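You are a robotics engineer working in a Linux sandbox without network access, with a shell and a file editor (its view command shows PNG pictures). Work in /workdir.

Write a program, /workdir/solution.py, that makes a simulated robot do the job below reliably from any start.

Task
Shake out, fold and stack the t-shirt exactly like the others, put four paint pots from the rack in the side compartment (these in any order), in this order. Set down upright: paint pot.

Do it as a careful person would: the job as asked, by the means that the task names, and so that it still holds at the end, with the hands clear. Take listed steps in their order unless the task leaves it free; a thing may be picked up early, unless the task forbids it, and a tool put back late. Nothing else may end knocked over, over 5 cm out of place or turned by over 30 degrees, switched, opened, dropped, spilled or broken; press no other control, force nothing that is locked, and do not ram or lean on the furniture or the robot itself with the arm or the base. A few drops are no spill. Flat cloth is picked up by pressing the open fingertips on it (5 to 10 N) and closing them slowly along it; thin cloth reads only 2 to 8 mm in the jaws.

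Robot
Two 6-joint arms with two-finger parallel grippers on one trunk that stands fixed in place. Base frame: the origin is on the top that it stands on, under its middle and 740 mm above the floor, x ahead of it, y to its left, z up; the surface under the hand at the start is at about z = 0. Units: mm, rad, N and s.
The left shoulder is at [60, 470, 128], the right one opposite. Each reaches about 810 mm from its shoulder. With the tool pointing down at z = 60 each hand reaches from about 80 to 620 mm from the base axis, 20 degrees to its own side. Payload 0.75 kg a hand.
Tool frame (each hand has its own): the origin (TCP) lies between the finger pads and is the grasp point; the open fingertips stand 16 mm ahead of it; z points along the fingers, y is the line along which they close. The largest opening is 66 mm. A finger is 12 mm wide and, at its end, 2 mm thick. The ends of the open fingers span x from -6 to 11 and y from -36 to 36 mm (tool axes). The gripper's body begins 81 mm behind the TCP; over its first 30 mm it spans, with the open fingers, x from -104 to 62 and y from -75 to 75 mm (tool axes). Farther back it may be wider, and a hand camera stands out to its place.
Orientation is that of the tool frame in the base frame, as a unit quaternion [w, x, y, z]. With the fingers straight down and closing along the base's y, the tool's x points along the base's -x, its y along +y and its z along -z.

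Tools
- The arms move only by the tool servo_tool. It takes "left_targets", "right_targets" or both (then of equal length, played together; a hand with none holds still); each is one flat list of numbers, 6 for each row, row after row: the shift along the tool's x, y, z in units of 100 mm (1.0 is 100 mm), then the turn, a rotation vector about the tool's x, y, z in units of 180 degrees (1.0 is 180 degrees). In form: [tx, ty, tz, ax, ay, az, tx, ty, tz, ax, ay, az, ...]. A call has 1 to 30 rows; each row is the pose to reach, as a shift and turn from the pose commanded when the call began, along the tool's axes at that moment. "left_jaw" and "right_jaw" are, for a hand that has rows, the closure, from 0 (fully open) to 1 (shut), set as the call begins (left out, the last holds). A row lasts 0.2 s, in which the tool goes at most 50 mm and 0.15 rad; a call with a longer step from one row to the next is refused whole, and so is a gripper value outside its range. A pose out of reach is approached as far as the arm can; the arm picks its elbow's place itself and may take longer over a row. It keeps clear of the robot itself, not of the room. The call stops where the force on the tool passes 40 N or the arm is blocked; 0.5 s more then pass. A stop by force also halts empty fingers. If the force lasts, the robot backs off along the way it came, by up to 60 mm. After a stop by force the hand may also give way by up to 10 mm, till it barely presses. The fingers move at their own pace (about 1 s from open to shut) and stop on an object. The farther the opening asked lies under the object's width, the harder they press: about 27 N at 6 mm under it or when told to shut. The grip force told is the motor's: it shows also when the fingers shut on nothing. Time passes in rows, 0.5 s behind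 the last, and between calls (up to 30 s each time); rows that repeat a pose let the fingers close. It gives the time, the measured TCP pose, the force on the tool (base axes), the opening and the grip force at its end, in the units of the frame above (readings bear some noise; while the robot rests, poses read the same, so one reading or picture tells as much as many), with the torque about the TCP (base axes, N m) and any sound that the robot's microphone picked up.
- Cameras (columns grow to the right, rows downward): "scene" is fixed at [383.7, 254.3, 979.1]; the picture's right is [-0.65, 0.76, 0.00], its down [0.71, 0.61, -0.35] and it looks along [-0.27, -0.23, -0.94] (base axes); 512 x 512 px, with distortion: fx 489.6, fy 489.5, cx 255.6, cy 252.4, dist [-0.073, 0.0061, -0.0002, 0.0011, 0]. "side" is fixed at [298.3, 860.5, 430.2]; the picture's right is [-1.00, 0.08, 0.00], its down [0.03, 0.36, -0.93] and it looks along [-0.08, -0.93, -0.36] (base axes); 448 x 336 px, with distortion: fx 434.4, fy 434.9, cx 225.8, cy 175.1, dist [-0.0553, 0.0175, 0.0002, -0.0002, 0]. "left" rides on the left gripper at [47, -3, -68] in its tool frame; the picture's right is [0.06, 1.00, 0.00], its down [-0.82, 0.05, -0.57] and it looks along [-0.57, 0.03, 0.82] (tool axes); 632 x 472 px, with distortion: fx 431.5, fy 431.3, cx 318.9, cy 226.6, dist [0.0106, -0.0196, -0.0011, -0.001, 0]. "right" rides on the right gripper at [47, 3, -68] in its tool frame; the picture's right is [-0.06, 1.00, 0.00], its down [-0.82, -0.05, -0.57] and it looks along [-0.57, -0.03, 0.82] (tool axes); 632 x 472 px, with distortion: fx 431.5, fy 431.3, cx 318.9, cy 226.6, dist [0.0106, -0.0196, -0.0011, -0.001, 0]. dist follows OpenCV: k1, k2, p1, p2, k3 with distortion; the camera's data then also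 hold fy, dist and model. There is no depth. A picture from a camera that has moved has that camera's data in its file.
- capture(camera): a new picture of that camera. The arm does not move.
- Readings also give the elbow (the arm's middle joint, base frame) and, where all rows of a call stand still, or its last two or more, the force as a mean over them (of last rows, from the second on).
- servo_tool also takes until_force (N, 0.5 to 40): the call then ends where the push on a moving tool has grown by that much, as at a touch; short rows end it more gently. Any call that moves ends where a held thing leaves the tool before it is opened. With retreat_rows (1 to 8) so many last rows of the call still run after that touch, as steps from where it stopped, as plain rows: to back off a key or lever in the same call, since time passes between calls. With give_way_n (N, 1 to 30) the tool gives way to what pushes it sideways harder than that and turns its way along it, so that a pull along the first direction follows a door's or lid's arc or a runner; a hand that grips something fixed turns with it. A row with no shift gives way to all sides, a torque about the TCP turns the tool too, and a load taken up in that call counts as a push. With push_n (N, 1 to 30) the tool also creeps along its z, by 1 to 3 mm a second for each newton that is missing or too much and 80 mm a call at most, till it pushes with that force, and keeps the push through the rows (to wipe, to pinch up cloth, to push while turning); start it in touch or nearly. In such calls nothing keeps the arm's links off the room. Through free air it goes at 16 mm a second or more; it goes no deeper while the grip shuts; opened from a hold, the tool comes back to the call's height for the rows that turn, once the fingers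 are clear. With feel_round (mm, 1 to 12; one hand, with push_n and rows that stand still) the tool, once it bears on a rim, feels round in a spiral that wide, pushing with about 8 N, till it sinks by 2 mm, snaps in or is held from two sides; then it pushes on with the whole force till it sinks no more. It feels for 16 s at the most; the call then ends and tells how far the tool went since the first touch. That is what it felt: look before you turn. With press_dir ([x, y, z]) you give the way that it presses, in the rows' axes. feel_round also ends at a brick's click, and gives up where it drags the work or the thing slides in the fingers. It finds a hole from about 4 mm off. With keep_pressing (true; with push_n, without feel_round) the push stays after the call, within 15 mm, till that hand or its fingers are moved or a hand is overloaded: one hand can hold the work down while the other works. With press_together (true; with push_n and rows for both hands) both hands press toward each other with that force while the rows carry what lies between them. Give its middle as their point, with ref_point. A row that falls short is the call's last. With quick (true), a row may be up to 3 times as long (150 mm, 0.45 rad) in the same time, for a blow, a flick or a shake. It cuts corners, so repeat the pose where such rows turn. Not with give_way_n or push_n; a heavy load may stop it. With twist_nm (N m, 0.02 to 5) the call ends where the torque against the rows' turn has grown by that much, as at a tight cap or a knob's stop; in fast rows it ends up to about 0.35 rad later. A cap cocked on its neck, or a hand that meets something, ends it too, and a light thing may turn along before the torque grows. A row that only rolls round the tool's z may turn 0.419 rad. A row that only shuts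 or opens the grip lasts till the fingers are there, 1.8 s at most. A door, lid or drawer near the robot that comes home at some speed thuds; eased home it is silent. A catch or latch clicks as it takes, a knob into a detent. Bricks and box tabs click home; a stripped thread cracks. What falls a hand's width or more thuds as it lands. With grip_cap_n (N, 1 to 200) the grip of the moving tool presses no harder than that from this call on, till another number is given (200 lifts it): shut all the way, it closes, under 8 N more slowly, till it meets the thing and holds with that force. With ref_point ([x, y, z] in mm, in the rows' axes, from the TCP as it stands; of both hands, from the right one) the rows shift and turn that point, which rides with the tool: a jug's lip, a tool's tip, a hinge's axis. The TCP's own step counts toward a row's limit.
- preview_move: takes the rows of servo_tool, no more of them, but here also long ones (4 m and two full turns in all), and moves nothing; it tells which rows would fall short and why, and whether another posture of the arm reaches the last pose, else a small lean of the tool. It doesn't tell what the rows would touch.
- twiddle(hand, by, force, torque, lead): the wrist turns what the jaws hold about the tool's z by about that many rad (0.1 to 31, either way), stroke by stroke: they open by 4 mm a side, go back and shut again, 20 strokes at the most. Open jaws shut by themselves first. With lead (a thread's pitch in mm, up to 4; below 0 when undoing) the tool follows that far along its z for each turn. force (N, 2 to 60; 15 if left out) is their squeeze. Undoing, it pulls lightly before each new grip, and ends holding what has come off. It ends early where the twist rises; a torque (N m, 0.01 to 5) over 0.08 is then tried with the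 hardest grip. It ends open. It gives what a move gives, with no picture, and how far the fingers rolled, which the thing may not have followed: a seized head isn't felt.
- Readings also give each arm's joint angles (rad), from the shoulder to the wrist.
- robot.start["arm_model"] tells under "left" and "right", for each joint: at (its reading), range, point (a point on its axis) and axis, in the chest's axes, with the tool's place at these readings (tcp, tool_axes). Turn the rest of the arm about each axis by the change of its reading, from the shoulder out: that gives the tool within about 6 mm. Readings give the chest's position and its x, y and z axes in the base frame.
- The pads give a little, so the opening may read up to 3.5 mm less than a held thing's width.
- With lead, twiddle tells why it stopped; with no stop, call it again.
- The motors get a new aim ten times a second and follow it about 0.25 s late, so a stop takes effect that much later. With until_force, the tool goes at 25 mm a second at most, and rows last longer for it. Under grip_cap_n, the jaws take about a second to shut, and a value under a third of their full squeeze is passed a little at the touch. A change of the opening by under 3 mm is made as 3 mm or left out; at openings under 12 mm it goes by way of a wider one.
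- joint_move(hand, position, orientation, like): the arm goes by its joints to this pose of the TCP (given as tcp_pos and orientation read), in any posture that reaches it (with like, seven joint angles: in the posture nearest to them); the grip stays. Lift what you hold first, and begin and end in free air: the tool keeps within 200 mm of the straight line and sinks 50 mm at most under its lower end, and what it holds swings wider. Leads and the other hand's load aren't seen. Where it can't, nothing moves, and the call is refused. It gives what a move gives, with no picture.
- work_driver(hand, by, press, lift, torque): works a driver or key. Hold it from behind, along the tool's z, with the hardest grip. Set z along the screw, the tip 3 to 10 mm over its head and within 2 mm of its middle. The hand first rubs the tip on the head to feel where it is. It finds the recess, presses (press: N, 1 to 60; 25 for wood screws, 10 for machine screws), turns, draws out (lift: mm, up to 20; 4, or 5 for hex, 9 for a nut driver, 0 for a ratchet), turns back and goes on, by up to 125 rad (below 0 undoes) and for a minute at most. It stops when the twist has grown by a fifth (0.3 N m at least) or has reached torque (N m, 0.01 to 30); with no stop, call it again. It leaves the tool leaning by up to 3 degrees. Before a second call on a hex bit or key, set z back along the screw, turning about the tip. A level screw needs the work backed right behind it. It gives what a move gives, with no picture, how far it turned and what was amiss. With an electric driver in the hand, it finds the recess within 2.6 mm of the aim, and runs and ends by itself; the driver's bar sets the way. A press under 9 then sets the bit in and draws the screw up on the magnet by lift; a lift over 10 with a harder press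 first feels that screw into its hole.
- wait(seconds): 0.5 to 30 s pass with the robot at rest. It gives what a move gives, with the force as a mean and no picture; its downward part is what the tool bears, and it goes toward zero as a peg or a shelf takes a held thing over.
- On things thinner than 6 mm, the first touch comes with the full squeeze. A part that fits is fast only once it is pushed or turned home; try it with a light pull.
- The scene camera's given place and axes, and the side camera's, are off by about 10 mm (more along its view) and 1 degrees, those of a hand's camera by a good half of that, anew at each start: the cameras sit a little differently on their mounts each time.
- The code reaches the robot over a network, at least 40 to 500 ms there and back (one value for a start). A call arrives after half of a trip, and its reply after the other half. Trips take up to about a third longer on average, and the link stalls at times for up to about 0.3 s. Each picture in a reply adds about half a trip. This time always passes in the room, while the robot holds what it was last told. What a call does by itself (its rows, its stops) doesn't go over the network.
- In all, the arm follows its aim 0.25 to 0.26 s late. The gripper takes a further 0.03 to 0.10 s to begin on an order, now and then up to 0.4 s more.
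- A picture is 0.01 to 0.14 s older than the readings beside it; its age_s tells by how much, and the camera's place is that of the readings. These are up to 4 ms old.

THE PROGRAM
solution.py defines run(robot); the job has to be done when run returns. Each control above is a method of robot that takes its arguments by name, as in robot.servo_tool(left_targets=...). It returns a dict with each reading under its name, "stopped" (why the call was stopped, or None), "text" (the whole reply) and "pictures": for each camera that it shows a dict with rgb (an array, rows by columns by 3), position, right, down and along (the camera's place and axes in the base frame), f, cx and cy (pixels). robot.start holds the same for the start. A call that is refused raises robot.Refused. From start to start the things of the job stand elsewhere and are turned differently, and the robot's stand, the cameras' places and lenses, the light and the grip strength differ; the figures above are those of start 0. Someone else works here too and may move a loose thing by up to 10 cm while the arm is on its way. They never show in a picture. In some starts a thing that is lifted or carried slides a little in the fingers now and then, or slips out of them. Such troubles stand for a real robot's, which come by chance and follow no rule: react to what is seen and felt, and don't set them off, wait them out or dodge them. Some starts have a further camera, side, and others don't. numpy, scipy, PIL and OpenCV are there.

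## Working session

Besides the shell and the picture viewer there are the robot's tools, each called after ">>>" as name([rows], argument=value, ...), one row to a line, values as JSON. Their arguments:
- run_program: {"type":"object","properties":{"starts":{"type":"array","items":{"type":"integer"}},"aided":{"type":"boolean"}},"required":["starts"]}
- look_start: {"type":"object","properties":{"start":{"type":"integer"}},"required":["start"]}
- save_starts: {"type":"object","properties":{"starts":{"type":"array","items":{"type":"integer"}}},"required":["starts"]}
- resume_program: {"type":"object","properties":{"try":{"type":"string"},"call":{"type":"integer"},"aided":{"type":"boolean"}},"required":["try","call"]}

Start 0 reads:
clock: 0.0
left_tcp_pos: [284.1, 211.3, 284.9]
left_orientation: [-0.006, 0.003, 1.0, 0.007]
left_contact_force: [0.4, -0.3, -0.4]
left_moment: [0.02, 0.0, 0.0]
left_gripper_width: 66.0
left_grasp_force: 0.0
left_joint angles: [0.857, -0.028, 0.0, 1.415, 0.002, 1.773, 0.85]
left_elbow: [93.1, 432.0, 429.9]
right_tcp_pos: [279.8, -64.5, 262.3]
right_orientation: [-0.006, -0.004, 1.0, -0.01]
right_contact_force: [0.5, 0.0, 0.9]
right_moment: [0.0, -0.02, 0.03]
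right_gripper_width: 66.0
right_grasp_force: 0.1
right_joint angles: [1.073, 0.428, 0.0, 0.855, 0.002, 1.883, 1.065]
right_elbow: [145.0, -313.0, 376.0]
chest position: [0.0, 0.0, 128.0]
chest axes: [[1.0, -0.0002, 0.0], [0.0002, 1.0, 0.0], [0.0, 0.0, 1.0]]
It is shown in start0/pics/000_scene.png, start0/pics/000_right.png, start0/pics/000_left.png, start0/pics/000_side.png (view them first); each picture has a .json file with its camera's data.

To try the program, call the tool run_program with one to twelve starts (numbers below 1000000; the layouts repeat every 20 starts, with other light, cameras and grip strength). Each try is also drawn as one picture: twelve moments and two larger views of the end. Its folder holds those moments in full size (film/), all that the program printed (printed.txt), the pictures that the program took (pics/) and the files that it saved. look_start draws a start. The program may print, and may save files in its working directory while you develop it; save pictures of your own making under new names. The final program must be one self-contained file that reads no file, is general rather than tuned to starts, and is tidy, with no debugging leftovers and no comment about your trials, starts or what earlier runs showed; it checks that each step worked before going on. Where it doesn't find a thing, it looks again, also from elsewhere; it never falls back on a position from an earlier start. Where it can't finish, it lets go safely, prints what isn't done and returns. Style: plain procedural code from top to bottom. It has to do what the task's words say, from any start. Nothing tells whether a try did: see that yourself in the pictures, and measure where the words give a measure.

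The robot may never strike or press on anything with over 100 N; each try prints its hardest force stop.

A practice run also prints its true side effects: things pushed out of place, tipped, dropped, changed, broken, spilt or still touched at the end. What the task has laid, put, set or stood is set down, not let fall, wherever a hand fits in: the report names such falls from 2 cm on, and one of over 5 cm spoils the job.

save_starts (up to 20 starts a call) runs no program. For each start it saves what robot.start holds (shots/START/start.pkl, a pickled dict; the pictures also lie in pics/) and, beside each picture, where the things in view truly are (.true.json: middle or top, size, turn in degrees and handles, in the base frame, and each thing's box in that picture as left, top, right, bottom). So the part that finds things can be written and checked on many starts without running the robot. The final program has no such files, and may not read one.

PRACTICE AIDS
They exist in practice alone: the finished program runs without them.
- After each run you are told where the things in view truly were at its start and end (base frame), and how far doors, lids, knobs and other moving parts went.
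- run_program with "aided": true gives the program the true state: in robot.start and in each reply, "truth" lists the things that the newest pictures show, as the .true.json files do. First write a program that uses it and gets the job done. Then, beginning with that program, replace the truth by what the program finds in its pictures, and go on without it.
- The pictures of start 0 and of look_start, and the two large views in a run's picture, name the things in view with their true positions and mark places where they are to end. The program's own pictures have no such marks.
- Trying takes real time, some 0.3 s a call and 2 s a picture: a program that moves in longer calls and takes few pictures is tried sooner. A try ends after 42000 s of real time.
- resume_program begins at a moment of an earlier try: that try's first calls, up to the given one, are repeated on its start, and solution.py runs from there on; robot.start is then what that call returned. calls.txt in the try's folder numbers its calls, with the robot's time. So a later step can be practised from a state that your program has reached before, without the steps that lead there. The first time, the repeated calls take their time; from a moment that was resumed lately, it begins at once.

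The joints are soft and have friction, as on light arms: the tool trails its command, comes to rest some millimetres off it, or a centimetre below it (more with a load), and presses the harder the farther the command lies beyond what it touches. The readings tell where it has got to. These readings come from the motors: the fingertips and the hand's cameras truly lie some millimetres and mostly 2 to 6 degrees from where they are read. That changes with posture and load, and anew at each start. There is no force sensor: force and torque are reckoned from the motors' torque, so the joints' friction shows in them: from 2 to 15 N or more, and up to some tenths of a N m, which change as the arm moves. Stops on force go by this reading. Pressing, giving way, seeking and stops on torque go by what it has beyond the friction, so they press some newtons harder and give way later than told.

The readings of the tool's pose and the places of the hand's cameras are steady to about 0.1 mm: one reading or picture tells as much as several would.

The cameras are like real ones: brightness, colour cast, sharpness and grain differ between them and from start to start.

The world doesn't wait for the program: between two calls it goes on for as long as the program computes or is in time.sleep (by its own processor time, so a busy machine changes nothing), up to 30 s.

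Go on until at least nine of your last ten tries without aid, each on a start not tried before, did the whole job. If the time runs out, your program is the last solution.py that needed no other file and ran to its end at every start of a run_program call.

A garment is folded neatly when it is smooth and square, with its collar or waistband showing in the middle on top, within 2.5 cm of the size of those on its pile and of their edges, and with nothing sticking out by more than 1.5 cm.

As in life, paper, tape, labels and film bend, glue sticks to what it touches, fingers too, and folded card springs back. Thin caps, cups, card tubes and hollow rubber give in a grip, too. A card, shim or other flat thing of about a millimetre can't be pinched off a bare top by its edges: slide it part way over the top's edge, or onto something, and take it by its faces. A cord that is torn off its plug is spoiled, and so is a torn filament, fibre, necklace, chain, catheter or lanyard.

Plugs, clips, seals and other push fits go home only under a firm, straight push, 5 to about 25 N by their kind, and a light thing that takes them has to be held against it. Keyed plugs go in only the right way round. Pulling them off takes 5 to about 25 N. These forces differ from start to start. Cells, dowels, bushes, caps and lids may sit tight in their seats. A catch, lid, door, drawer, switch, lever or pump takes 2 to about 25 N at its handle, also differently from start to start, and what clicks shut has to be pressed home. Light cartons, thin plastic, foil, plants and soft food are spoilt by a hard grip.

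```bash
cd /workdir; ls -laR . | head -60; for f in start0/pics/*.json; do echo $f; cat $f; echo; done; nproc; python3 -V; python3 -c "import cv2, numpy, scipy; print(cv2.__version__, numpy.__version__, scipy.__version__)"
```

```text
.:
total 16
drwxr-xr-x  4 agent agent 4096 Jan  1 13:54 .
drwxr-xr-x 22 root  root  4096 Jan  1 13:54 ..
drwxr-xr-x  2 agent agent 4096 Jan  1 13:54 pics
drwxr-xr-x  3 agent agent 4096 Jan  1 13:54 start0

./pics:
total 8
drwxr-xr-x 2 agent agent 4096 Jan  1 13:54 .
drwxr-xr-x 4 agent agent 4096 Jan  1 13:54 ..

./start0:
total 12
drwxr-xr-x 3 agent agent 4096 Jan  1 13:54 .
drwxr-xr-x 4 agent agent 4096 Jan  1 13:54 ..
drwxr-xr-x 2 agent agent 4096 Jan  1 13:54 pics

./start0/pics:
total 1308
drwxr-xr-x 2 agent agent   4096 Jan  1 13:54 .
drwxr-xr-x 3 agent agent   4096 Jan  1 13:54 ..
-rw-r--r-- 1 agent agent    271 Jan  1  1970 000_left.json
-rw-r--r-- 1 agent agent 344334 Jan  1  1970 000_left.png
-rw-r--r-- 1 agent agent    275 Jan  1  1970 000_right.json
-rw-r--r-- 1 agent agent 341587 Jan  1  1970 000_right.png
-rw-r--r-- 1 agent agent    270 Jan  1  1970 000_scene.json
-rw-r--r-- 1 agent agent 403284 Jan  1  1970 000_scene.png
-rw-r--r-- 1 agent agent    274 Jan  1  1970 000_side.json
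-rw-r--r-- 1 agent agent 216872 Jan  1  1970 000_side.png
start0/pics/000_left.json
{"position": [237.5, 207.4, 353.5], "right": [-0.055, 0.9983, 0.016], "down": [0.824, 0.0364, 0.5653], "along": [0.5638, 0.0443, -0.8246], "f": 431.5, "cx": 318.9, "cy": 226.6, "fy": 431.3, "dist": [0.0106, -0.0196, -0.0011, -0.001, 0], "model": "radial", "age_s": 0.025}
start0/pics/000_right.json
{"position": [233.5, -61.2, 331.6], "right": [0.0507, 0.9985, -0.0186], "down": [0.8243, -0.0314, 0.5653], "along": [0.5639, -0.044, -0.8247], "f": 431.5, "cx": 318.9, "cy": 226.6, "fy": 431.3, "dist": [0.0106, -0.0196, -0.0011, -0.001, 0], "model": "radial", "age_s": 0.034}
start0/pics/000_scene.json
{"position": [383.7, 254.3, 979.1], "right": [-0.6479, 0.7617, 0.0], "down": [0.7123, 0.6058, -0.3544], "along": [-0.27, -0.2296, -0.9351], "f": 489.6, "cx": 255.6, "cy": 252.4, "fy": 489.5, "dist": [-0.073, 0.0061, -0.0002, 0.0011, 0], "model": "radial", "age_s": 0.05}
start0/pics/000_side.json
{"position": [298.3, 860.5, 430.2], "right": [-0.9964, 0.0844, 0.0], "down": [0.0304, 0.3584, -0.9331], "along": [-0.0788, -0.9297, -0.3597], "f": 434.4, "cx": 225.8, "cy": 175.1, "fy": 434.9, "dist": [-0.0553, 0.0175, 0.0002, -0.0002, 0], "model": "radial", "age_s": 0.108}
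2
Python 3.13.15
4.12.0 2.3.5 1.16.1
```

View /workdir/start0/pics/000_scene.png

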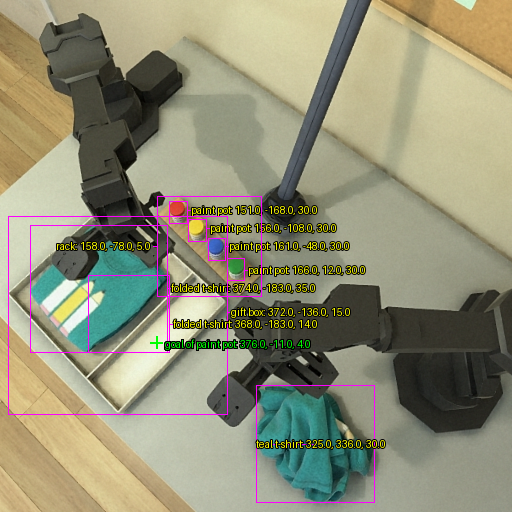

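View /workdir/start0/pics/000_right.png

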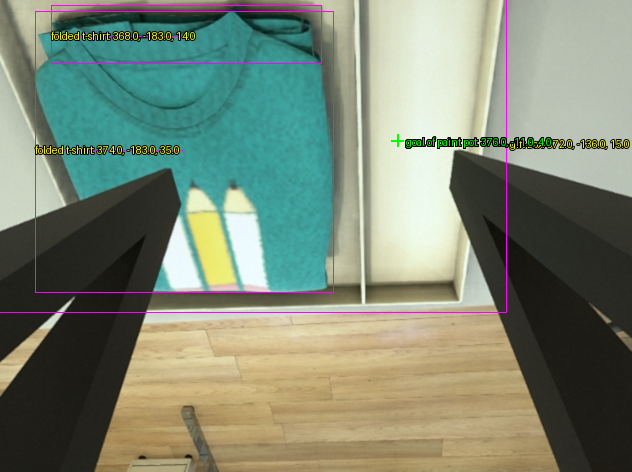

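View /workdir/start0/pics/000_left.png

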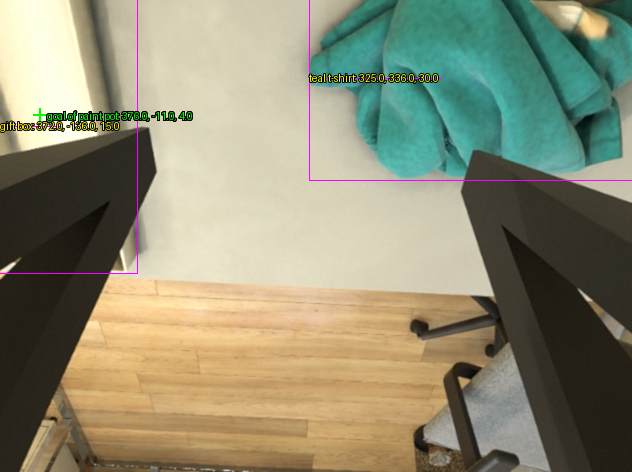

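View /workdir/start0/pics/000_side.png

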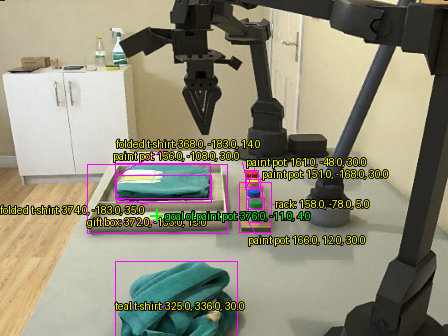

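>>> save_starts(starts=[0,1,2,3,4,5,6,7,8,9,10,11,12,13,14,15,16,17,18,19])

```text
shots/0: start.pkl, pics/000_scene.true.json, pics/000_right.true.json, pics/000_left.true.json, pics/000_side.true.json
shots/1: start.pkl, pics/000_scene.true.json, pics/000_right.true.json, pics/000_left.true.json, pics/000_side.true.json
shots/2: start.pkl, pics/000_scene.true.json, pics/000_right.true.json, pics/000_left.true.json, pics/000_side.true.json
shots/3: start.pkl, pics/000_scene.true.json, pics/000_right.true.json, pics/000_left.true.json, pics/000_side.true.json
shots/4: start.pkl, pics/000_scene.true.json, pics/000_right.true.json, pics/000_left.true.json, pics/000_side.true.json
shots/5: start.pkl, pics/000_scene.true.json, pics/000_right.true.json, pics/000_left.true.json, pics/000_side.true.json
shots/6: start.pkl, pics/000_scene.true.json, pics/000_right.true.json, pics/000_left.true.json, pics/000_side.true.json
shots/7: start.pkl, pics/000_scene.true.json, pics/000_right.true.json, pics/000_left.true.json, pics/000_side.true.json
shots/8: start.pkl, pics/000_scene.true.json, pics/000_right.true.json, pics/000_left.true.json, pics/000_side.true.json
shots/9: start.pkl, pics/000_scene.true.json, pics/000_right.true.json, pics/000_left.true.json, pics/000_side.true.json
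shots/10: start.pkl, pics/000_scene.true.json, pics/000_right.true.json, pics/000_left.true.json, pics/000_side.true.json
shots/11: start.pkl, pics/000_scene.true.json, pics/000_right.true.json, pics/000_left.true.json, pics/000_side.true.json
shots/12: start.pkl, pics/000_scene.true.json, pics/000_right.true.json, pics/000_left.true.json, pics/000_side.true.json
shots/13: start.pkl, pics/000_scene.true.json, pics/000_right.true.json, pics/000_left.true.json, pics/000_side.true.json
shots/14: start.pkl, pics/000_scene.true.json, pics/000_right.true.json, pics/000_left.true.json, pics/000_side.true.json
shots/15: start.pkl, pics/000_scene.true.json, pics/000_right.true.json, pics/000_left.true.json, pics/000_side.true.json
shots/16: start.pkl, pics/000_scene.true.json, pics/000_right.true.json, pics/000_left.true.json, pics/000_side.true.json
shots/17: start.pkl, pics/000_scene.true.json, pics/000_right.true.json, pics/000_left.true.json, pics/000_side.true.json
shots/18: start.pkl, pics/000_scene.true.json, pics/000_right.true.json, pics/000_left.true.json, pics/000_side.true.json
shots/19: start.pkl, pics/000_scene.true.json, pics/000_right.true.json, pics/000_left.true.json, pics/000_side.true.json
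```

```bash
cd /workdir; ls shots/0 shots/0/pics; cat shots/0/pics/000_scene.true.json; echo; python3 -c "
import pickle,pprint
d=pickle.load(open('shots/0/start.pkl','rb'))
for k,v in d.items():
    if k=='pictures':
        for c,p in v.items(): print(c,{a:(b if a!='rgb' else b.shape) for a,b in p.items()})
    else: print(k,':',v)
"
```

```text
shots/0:
pics
start.pkl

shots/0/pics:
000_left.json
000_left.png
000_left.true.json
000_right.json
000_right.png
000_right.true.json
000_scene.json
000_scene.png
000_scene.true.json
000_side.json
000_side.png
000_side.true.json
{"time_s": 0.0, "things": [{"name": "teal t-shirt", "centre": [325.0, 336.0, 30.0], "corners": [[401.0, 410.0, 12.0], [263.0, 436.0, 6.0], [261.0, 260.0, 9.0], [335.0, 203.0, 14.0]], "top_z": 88.0, "own_corners": [[371.0, 270.0, 2.0], [352.0, 351.0, 5.0], [390.0, 394.0, 1.0], [310.0, 232.0, 1.0]], "lies_open": 0.18, "neck": [266.0, 418.0, 9.0], "box": [256, 385, 374, 502]}, {"name": "paint pot", "centre": [151.0, -168.0, 30.0], "size": [33.0, 33.0, 48.0], "yaw": 85.0, "tilt": 0, "foot_top_z": [6.0, 54.0], "box": [169, 201, 187, 223]}, {"name": "side compartment", "top": [376.0, -11.0, 4.0], "size": [88.0, 289.0], "yaw": 88.0}, {"name": "paint pot", "centre": [166.0, 12.0, 30.0], "size": [33.0, 33.0, 48.0], "yaw": 85.0, "tilt": 0, "foot_top_z": [6.0, 54.0], "box": [227, 258, 244, 280]}, {"name": "paint pot", "centre": [161.0, -48.0, 30.0], "size": [33.0, 33.0, 48.0], "yaw": 85.0, "tilt": 0, "foot_top_z": [6.0, 54.0], "box": [208, 238, 225, 260]}, {"name": "paint pot", "centre": [156.0, -108.0, 30.0], "size": [33.0, 33.0, 48.0], "yaw": 85.0, "tilt": 0, "foot_top_z": [6.0, 54.0], "box": [188, 219, 206, 241]}, {"name": "folded t-shirt", "centre": [374.0, -183.0, 35.0], "size": [215.0, 244.0, 21.0], "yaw":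 89.0, "tilt": 0, "foot_top_z": [25.0, 45.0], "box": [30, 225, 167, 352]}, {"name": "gift box", "centre": [372.0, -136.0, 15.0], "size": [345.0, 295.0, 30.0], "yaw": 88.0, "tilt": 0, "foot_top_z": [0.0, 30.0], "box": [8, 216, 227, 414]}, {"name": "folded t-shirt", "centre": [368.0, -183.0, 14.0], "size": [215.0, 244.0, 21.0], "yaw": 87.0, "tilt": 0, "foot_top_z": [2.0, 26.0], "box": [88, 275, 169, 352]}, {"name": "rack", "centre": [158.0, -78.0, 5.0], "size": [260.0, 62.0, 10.0], "yaw": 85.0, "tilt": 0, "foot_top_z": [0.0, 10.0], "box": [157, 196, 261, 296]}]}
stopped : None
text : clock: 0.0
left_tcp_pos: [284.1, 211.3, 284.9]
left_orientation: [-0.006, 0.003, 1.0, 0.007]
left_contact_force: [0.4, -0.3, -0.4]
left_moment: [0.02, 0.0, 0.0]
left_gripper_width: 66.0
left_grasp_force: 0.0
left_joint angles: [0.857, -0.028, 0.0, 1.415, 0.002, 1.773, 0.85]
left_elbow: [93.1, 432.0, 429.9]
right_tcp_pos: [279.8, -64.5, 262.3]
right_orientation: [-0.006, -0.004, 1.0, -0.01]
right_contact_force: [0.5, 0.0, 0.9]
right_moment: [0.0, -0.02, 0.03]
right_gripper_width: 66.0
right_grasp_force: 0.1
right_joint angles: [1.073, 0.428, 0.0, 0.855, 0.002, 1.883, 1.065]
right_elbow: [145.0, -313.0, 376.0]
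chest position: [0.0, 0.0, 128.0]
chest axes: [[1.0, -0.0002, 0.0], [0.0002, 1.0, 0.0], [0.0, 0.0, 1.0]]
clock : 0.0
left_tcp_pos : [284.1, 211.3, 284.9]
left_orientation : [-0.006, 0.003, 1.0, 0.007]
left_contact_force : [0.4, -0.3, -0.4]
left_moment : [0.02, 0.0, 0.0]
left_gripper_width : 66.0
left_grasp_force : 0.0
left_joint angles : [0.857, -0.028, 0.0, 1.415, 0.002, 1.773, 0.85]
left_elbow : [93.1, 432.0, 429.9]
right_tcp_pos : [279.8, -64.5, 262.3]
right_orientation : [-0.006, -0.004, 1.0, -0.01]
right_contact_force : [0.5, 0.0, 0.9]
right_moment : [0.0, -0.02, 0.03]
right_gripper_width : 66.0
right_grasp_force : 0.1
right_joint angles : [1.073, 0.428, 0.0, 0.855, 0.002, 1.883, 1.065]
right_elbow : [145.0, -313.0, 376.0]
chest position : [0.0, 0.0, 128.0]
chest axes : [[1.0, -0.0002, 0.0], [0.0002, 1.0, 0.0], [0.0, 0.0, 1.0]]
scene {'position': array([383.7, 254.3, 979.1]), 'right': array([-0.6479,  0.7617,  0.    ]), 'down': array([ 0.7123,  0.6058, -0.3544]), 'along': array([-0.27  , -0.2296, -0.9351]), 'f': 489.6, 'cx': 255.6, 'cy': 252.4, 'fy': 489.5, 'dist': array([-0.073 ,  0.0061, -0.0002,  0.0011,  0.    ]), 'model': 'radial', 'age_s': 0.05, 'rgb': (512, 512, 3)}
right {'position': array([233.5, -61.2, 331.6]), 'right': array([ 0.0507,  0.9985, -0.0186]), 'down': array([ 0.8243, -0.0314,  0.5653]), 'along': array([ 0.5639, -0.044 , -0.8247]), 'f': 431.5, 'cx': 318.9, 'cy': 226.6, 'fy': 431.3, 'dist': array([ 0.0106, -0.0196, -0.0011, -0.001 ,  0.    ]), 'model': 'radial', 'age_s': 0.034, 'rgb': (472, 632, 3)}
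left {'position': array([237.5, 207.4, 353.5]), 'right': array([-0.055 ,  0.9983,  0.016 ]), 'down': array([0.824 , 0.0364, 0.5653]), 'along': array([ 0.5638,  0.0443, -0.8246]), 'f': 431.5, 'cx': 318.9, 'cy': 226.6, 'fy': 431.3, 'dist': array([ 0.0106, -0.0196, -0.0011, -0.001 ,  0.    ]), 'model': 'radial', 'age_s': 0.025, 'rgb': (472, 632, 3)}
side {'position': array([298.3, 860.5, 430.2]), 'right': array([-0.9964,  0.0844,  0.    ]), 'down': array([ 0.0304,  0.3584, -0.9331]), 'along': array([-0.0788, -0.9297, -0.3597]), 'f': 434.4, 'cx': 225.8, 'cy': 175.1, 'fy': 434.9, 'dist': array([-0.0553,  0.0175,  0.0002, -0.0002,  0.    ]), 'model': 'radial', 'age_s': 0.108, 'rgb': (336, 448, 3)}
arm_model : {'left': {'at': [0.85643, -0.02862, 0.0, 1.41529, 0.00087, 1.7736, 0.85067], 'range': [[-3.05433, 3.05433], [-1.81514, 1.22173], [0.0, 0.0], [0.03491, 3.10669], [-3.05433, 3.05433], [-1.8326, 2.19911], [-3.05433, 3.05433]], 'point': [[60.0, 470.0, -48.0], [60.0, 470.0, 0.0], [60.0, 470.0, 0.0], [93.4, 431.5, 301.6], [222.2, 283.0, 338.3], [286.6, 208.7, 356.6], [285.2, 210.1, 251.9]], 'axis': [[0.0, 0.0, -1.0], [0.7555, 0.6552, 0.0], [0.0, 0.0, 0.0], [0.7555, 0.6552, 0.0], [-0.6441, 0.7427, -0.1832], [0.7556, 0.655, -0.0009], [0.0129, -0.0135, 0.9998]], 'slides': [False, False, False, False, False, False, False], 'tcp': [284.1, 211.4, 156.9], 'tool_axes': [[-0.9999, 0.005, 0.0122], [0.0052, 0.9999, 0.0134], [-0.0121, 0.0135, -0.9998]]}, 'right': {'at': [1.07338, 0.42691, 0.0, 0.85539, 0.00192, 1.88286, 1.06413], 'range': [[-3.05433, 3.05433], [-1.81514, 1.22173], [0.0, 0.0], [0.03491, 3.10669], [-3.05433, 3.05433], [-1.8326, 2.19911], [-3.05433, 3.05433]], 'point': [[60.0, -470.0, -48.0], [60.0, -470.0, 0.0], [60.0, -470.0, 0.0], [145.1, -313.2, 248.5], [236.6, -144.7, 305.4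], [282.4, -60.5, 333.8], [281.0, -62.5, 229.1]], 'axis': [[0.0, 0.0, 1.0], [-0.8788, 0.4772, 0.0], [0.0, 0.0, 0.0], [-0.8788, 0.4772, 0.0], [0.4575, 0.8425, 0.2845], [-0.879, 0.4767, 0.0019], [-0.0129, -0.0198, -0.9997]], 'slides': [False, False, False, False, False, False, False], 'tcp': [279.9, -64.4, 134.1], 'tool_axes': [[-0.9999, -0.0089, 0.0123], [-0.0092, 0.9998, -0.0197], [-0.0121, -0.0198, -0.9997]]}}
```

```bash
cd /workdir; mkdir -p v; python3 -c "
import pickle,numpy as np,cv2
ims=[]
for s in range(20):
    d=pickle.load(open(f'shots/{s}/start.pkl','rb'))
    im=d['pictures']['scene']['rgb'].copy()
    print(s,im.shape,list(d['pictures']),d['pictures']['scene']['position'],d['pictures']['scene']['along'],d['pictures']['scene']['f'], d['left_tcp_pos'], d['right_tcp_pos'])
    cv2.putText(im,str(s),(5,25),0,1,(255,0,0),2)
    ims.append(im)
for k in range(4):
    g=ims[k*6:k*6+6]
    while len(g)<6: g.append(np.zeros_like(ims[0]))
    cv2.imwrite(f'v/sc{k}.png',np.vstack([np.hstack(g[:3]),np.hstack(g[3:])])[:,:,::-1])
"
```

```text
0 (512, 512, 3) ['scene', 'right', 'left', 'side'] [383.7 254.3 979.1] [-0.27   -0.2296 -0.9351] 489.6 [284.1, 211.3, 284.9] [279.8, -64.5, 262.3]
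1 (512, 512, 3) ['scene', 'right', 'left', 'side'] [ 250.   182.  1009.2] [-0.0393 -0.1055 -0.9936] 489.3 [314.8, 160.5, 232.7] [346.4, -58.7, 231.3]
2 (512, 512, 3) ['scene', 'right', 'left', 'side'] [169.1 329.  976.1] [-0.02   -0.2937 -0.9557] 536.8 [268.8, 232.0, 324.2] [340.4, -90.1, 232.3]
3 (512, 512, 3) ['scene', 'right', 'left', 'side'] [ 56.5 194.5 993.4] [ 0.1202 -0.1413 -0.9827] 411.9 [345.2, 235.0, 233.3] [280.9, -62.2, 280.2]
4 (512, 512, 3) ['scene', 'right', 'left', 'side'] [217.5 304.8 983.5] [-0.0509 -0.265  -0.9629] 507.7 [287.8, 205.9, 282.5] [341.7, -82.5, 231.5]
5 (512, 512, 3) ['scene', 'right', 'left', 'side'] [ -21.4  -16.9 1339.4] [ 0.1393  0.0984 -0.9854] 605.7 [321.9, 268.0, 259.4] [348.8, -43.4, 230.9]
6 (512, 512, 3) ['scene', 'right', 'left', 'side'] [445.2 240.6 960.4] [-0.3677 -0.1981 -0.9086] 509.2 [355.4, 219.1, 233.2] [349.6, -38.6, 234.0]
7 (512, 512, 3) ['scene', 'right', 'left', 'side'] [ 260.1  165.  1005.7] [-0.088  -0.1031 -0.9908] 457.9 [298.8, 189.8, 262.9] [284.0, -43.8, 264.0]
8 (512, 512, 3) ['scene', 'right', 'left', 'side'] [ 152.4   36.5 1015.1] [-0.0459  0.0787 -0.9958] 437.0 [353.7, 221.9, 232.9] [336.8, -100.3, 232.0]
9 (512, 512, 3) ['scene', 'right', 'left', 'side'] [318.7 105.5 999.7] [-1.384e-01 -6.000e-04 -9.904e-01] 463.9 [304.8, 180.4, 263.6] [349.7, -41.7, 233.6]
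10 (512, 512, 3) ['scene', 'right', 'left', 'side'] [ 188.1  307.1 1332.1] [-0.0157 -0.182  -0.9832] 638.2 [356.0, 219.6, 232.5] [282.9, -50.1, 271.8]
11 (512, 512, 3) ['scene', 'right', 'left', 'side'] [ 303.3  359.6 1333.7] [-0.0599 -0.2502 -0.9663] 638.2 [321.9, 267.7, 233.7] [281.2, -60.2, 261.0]
12 (512, 512, 3) ['scene', 'right', 'left', 'side'] [-7.000e-01  2.293e+02  9.722e+02] [ 0.1486 -0.2064 -0.9671] 477.0 [321.2, 268.5, 294.8] [281.7, -57.0, 270.5]
13 (512, 512, 3) ['scene', 'right', 'left', 'side'] [534.7 131.6 943. ] [-0.3933 -0.0057 -0.9194] 490.3 [305.0, 178.9, 257.9] [338.6, -95.9, 232.6]
14 (512, 512, 3) ['scene', 'right', 'left', 'side'] [ 276.3   79.1 1020.7] [-0.1197 -0.0147 -0.9927] 471.2 [308.6, 172.3, 232.9] [283.8, -44.5, 263.1]
15 (512, 512, 3) ['scene', 'right', 'left', 'side'] [  82.1   28.4 1003.1] [ 0.0175  0.0369 -0.9992] 467.9 [331.3, 255.6, 273.0] [334.6, -108.1, 232.1]
16 (512, 512, 3) ['scene', 'right', 'left', 'side'] [435.2 251.5 958.1] [-0.3591 -0.1899 -0.9138] 506.3 [352.8, 225.2, 233.2] [345.1, -65.9, 231.0]
17 (512, 512, 3) ['scene', 'right', 'left', 'side'] [303.6 336.7 952.9] [-0.118  -0.3031 -0.9456] 514.3 [353.4, 223.0, 233.2] [348.8, -49.0, 231.1]
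18 (512, 512, 3) ['scene', 'right', 'left', 'side'] [   9.   508.9 1270.3] [ 0.1114 -0.3731 -0.9211] 638.2 [348.2, 231.5, 233.5] [341.4, -85.3, 231.6]
19 (512, 512, 3) ['scene', 'right', 'left', 'side'] [ 309.7  402.5 1304.4] [-0.0864 -0.2924 -0.9524] 638.2 [279.0, 219.2, 324.0] [347.6, -51.3, 231.2]
```

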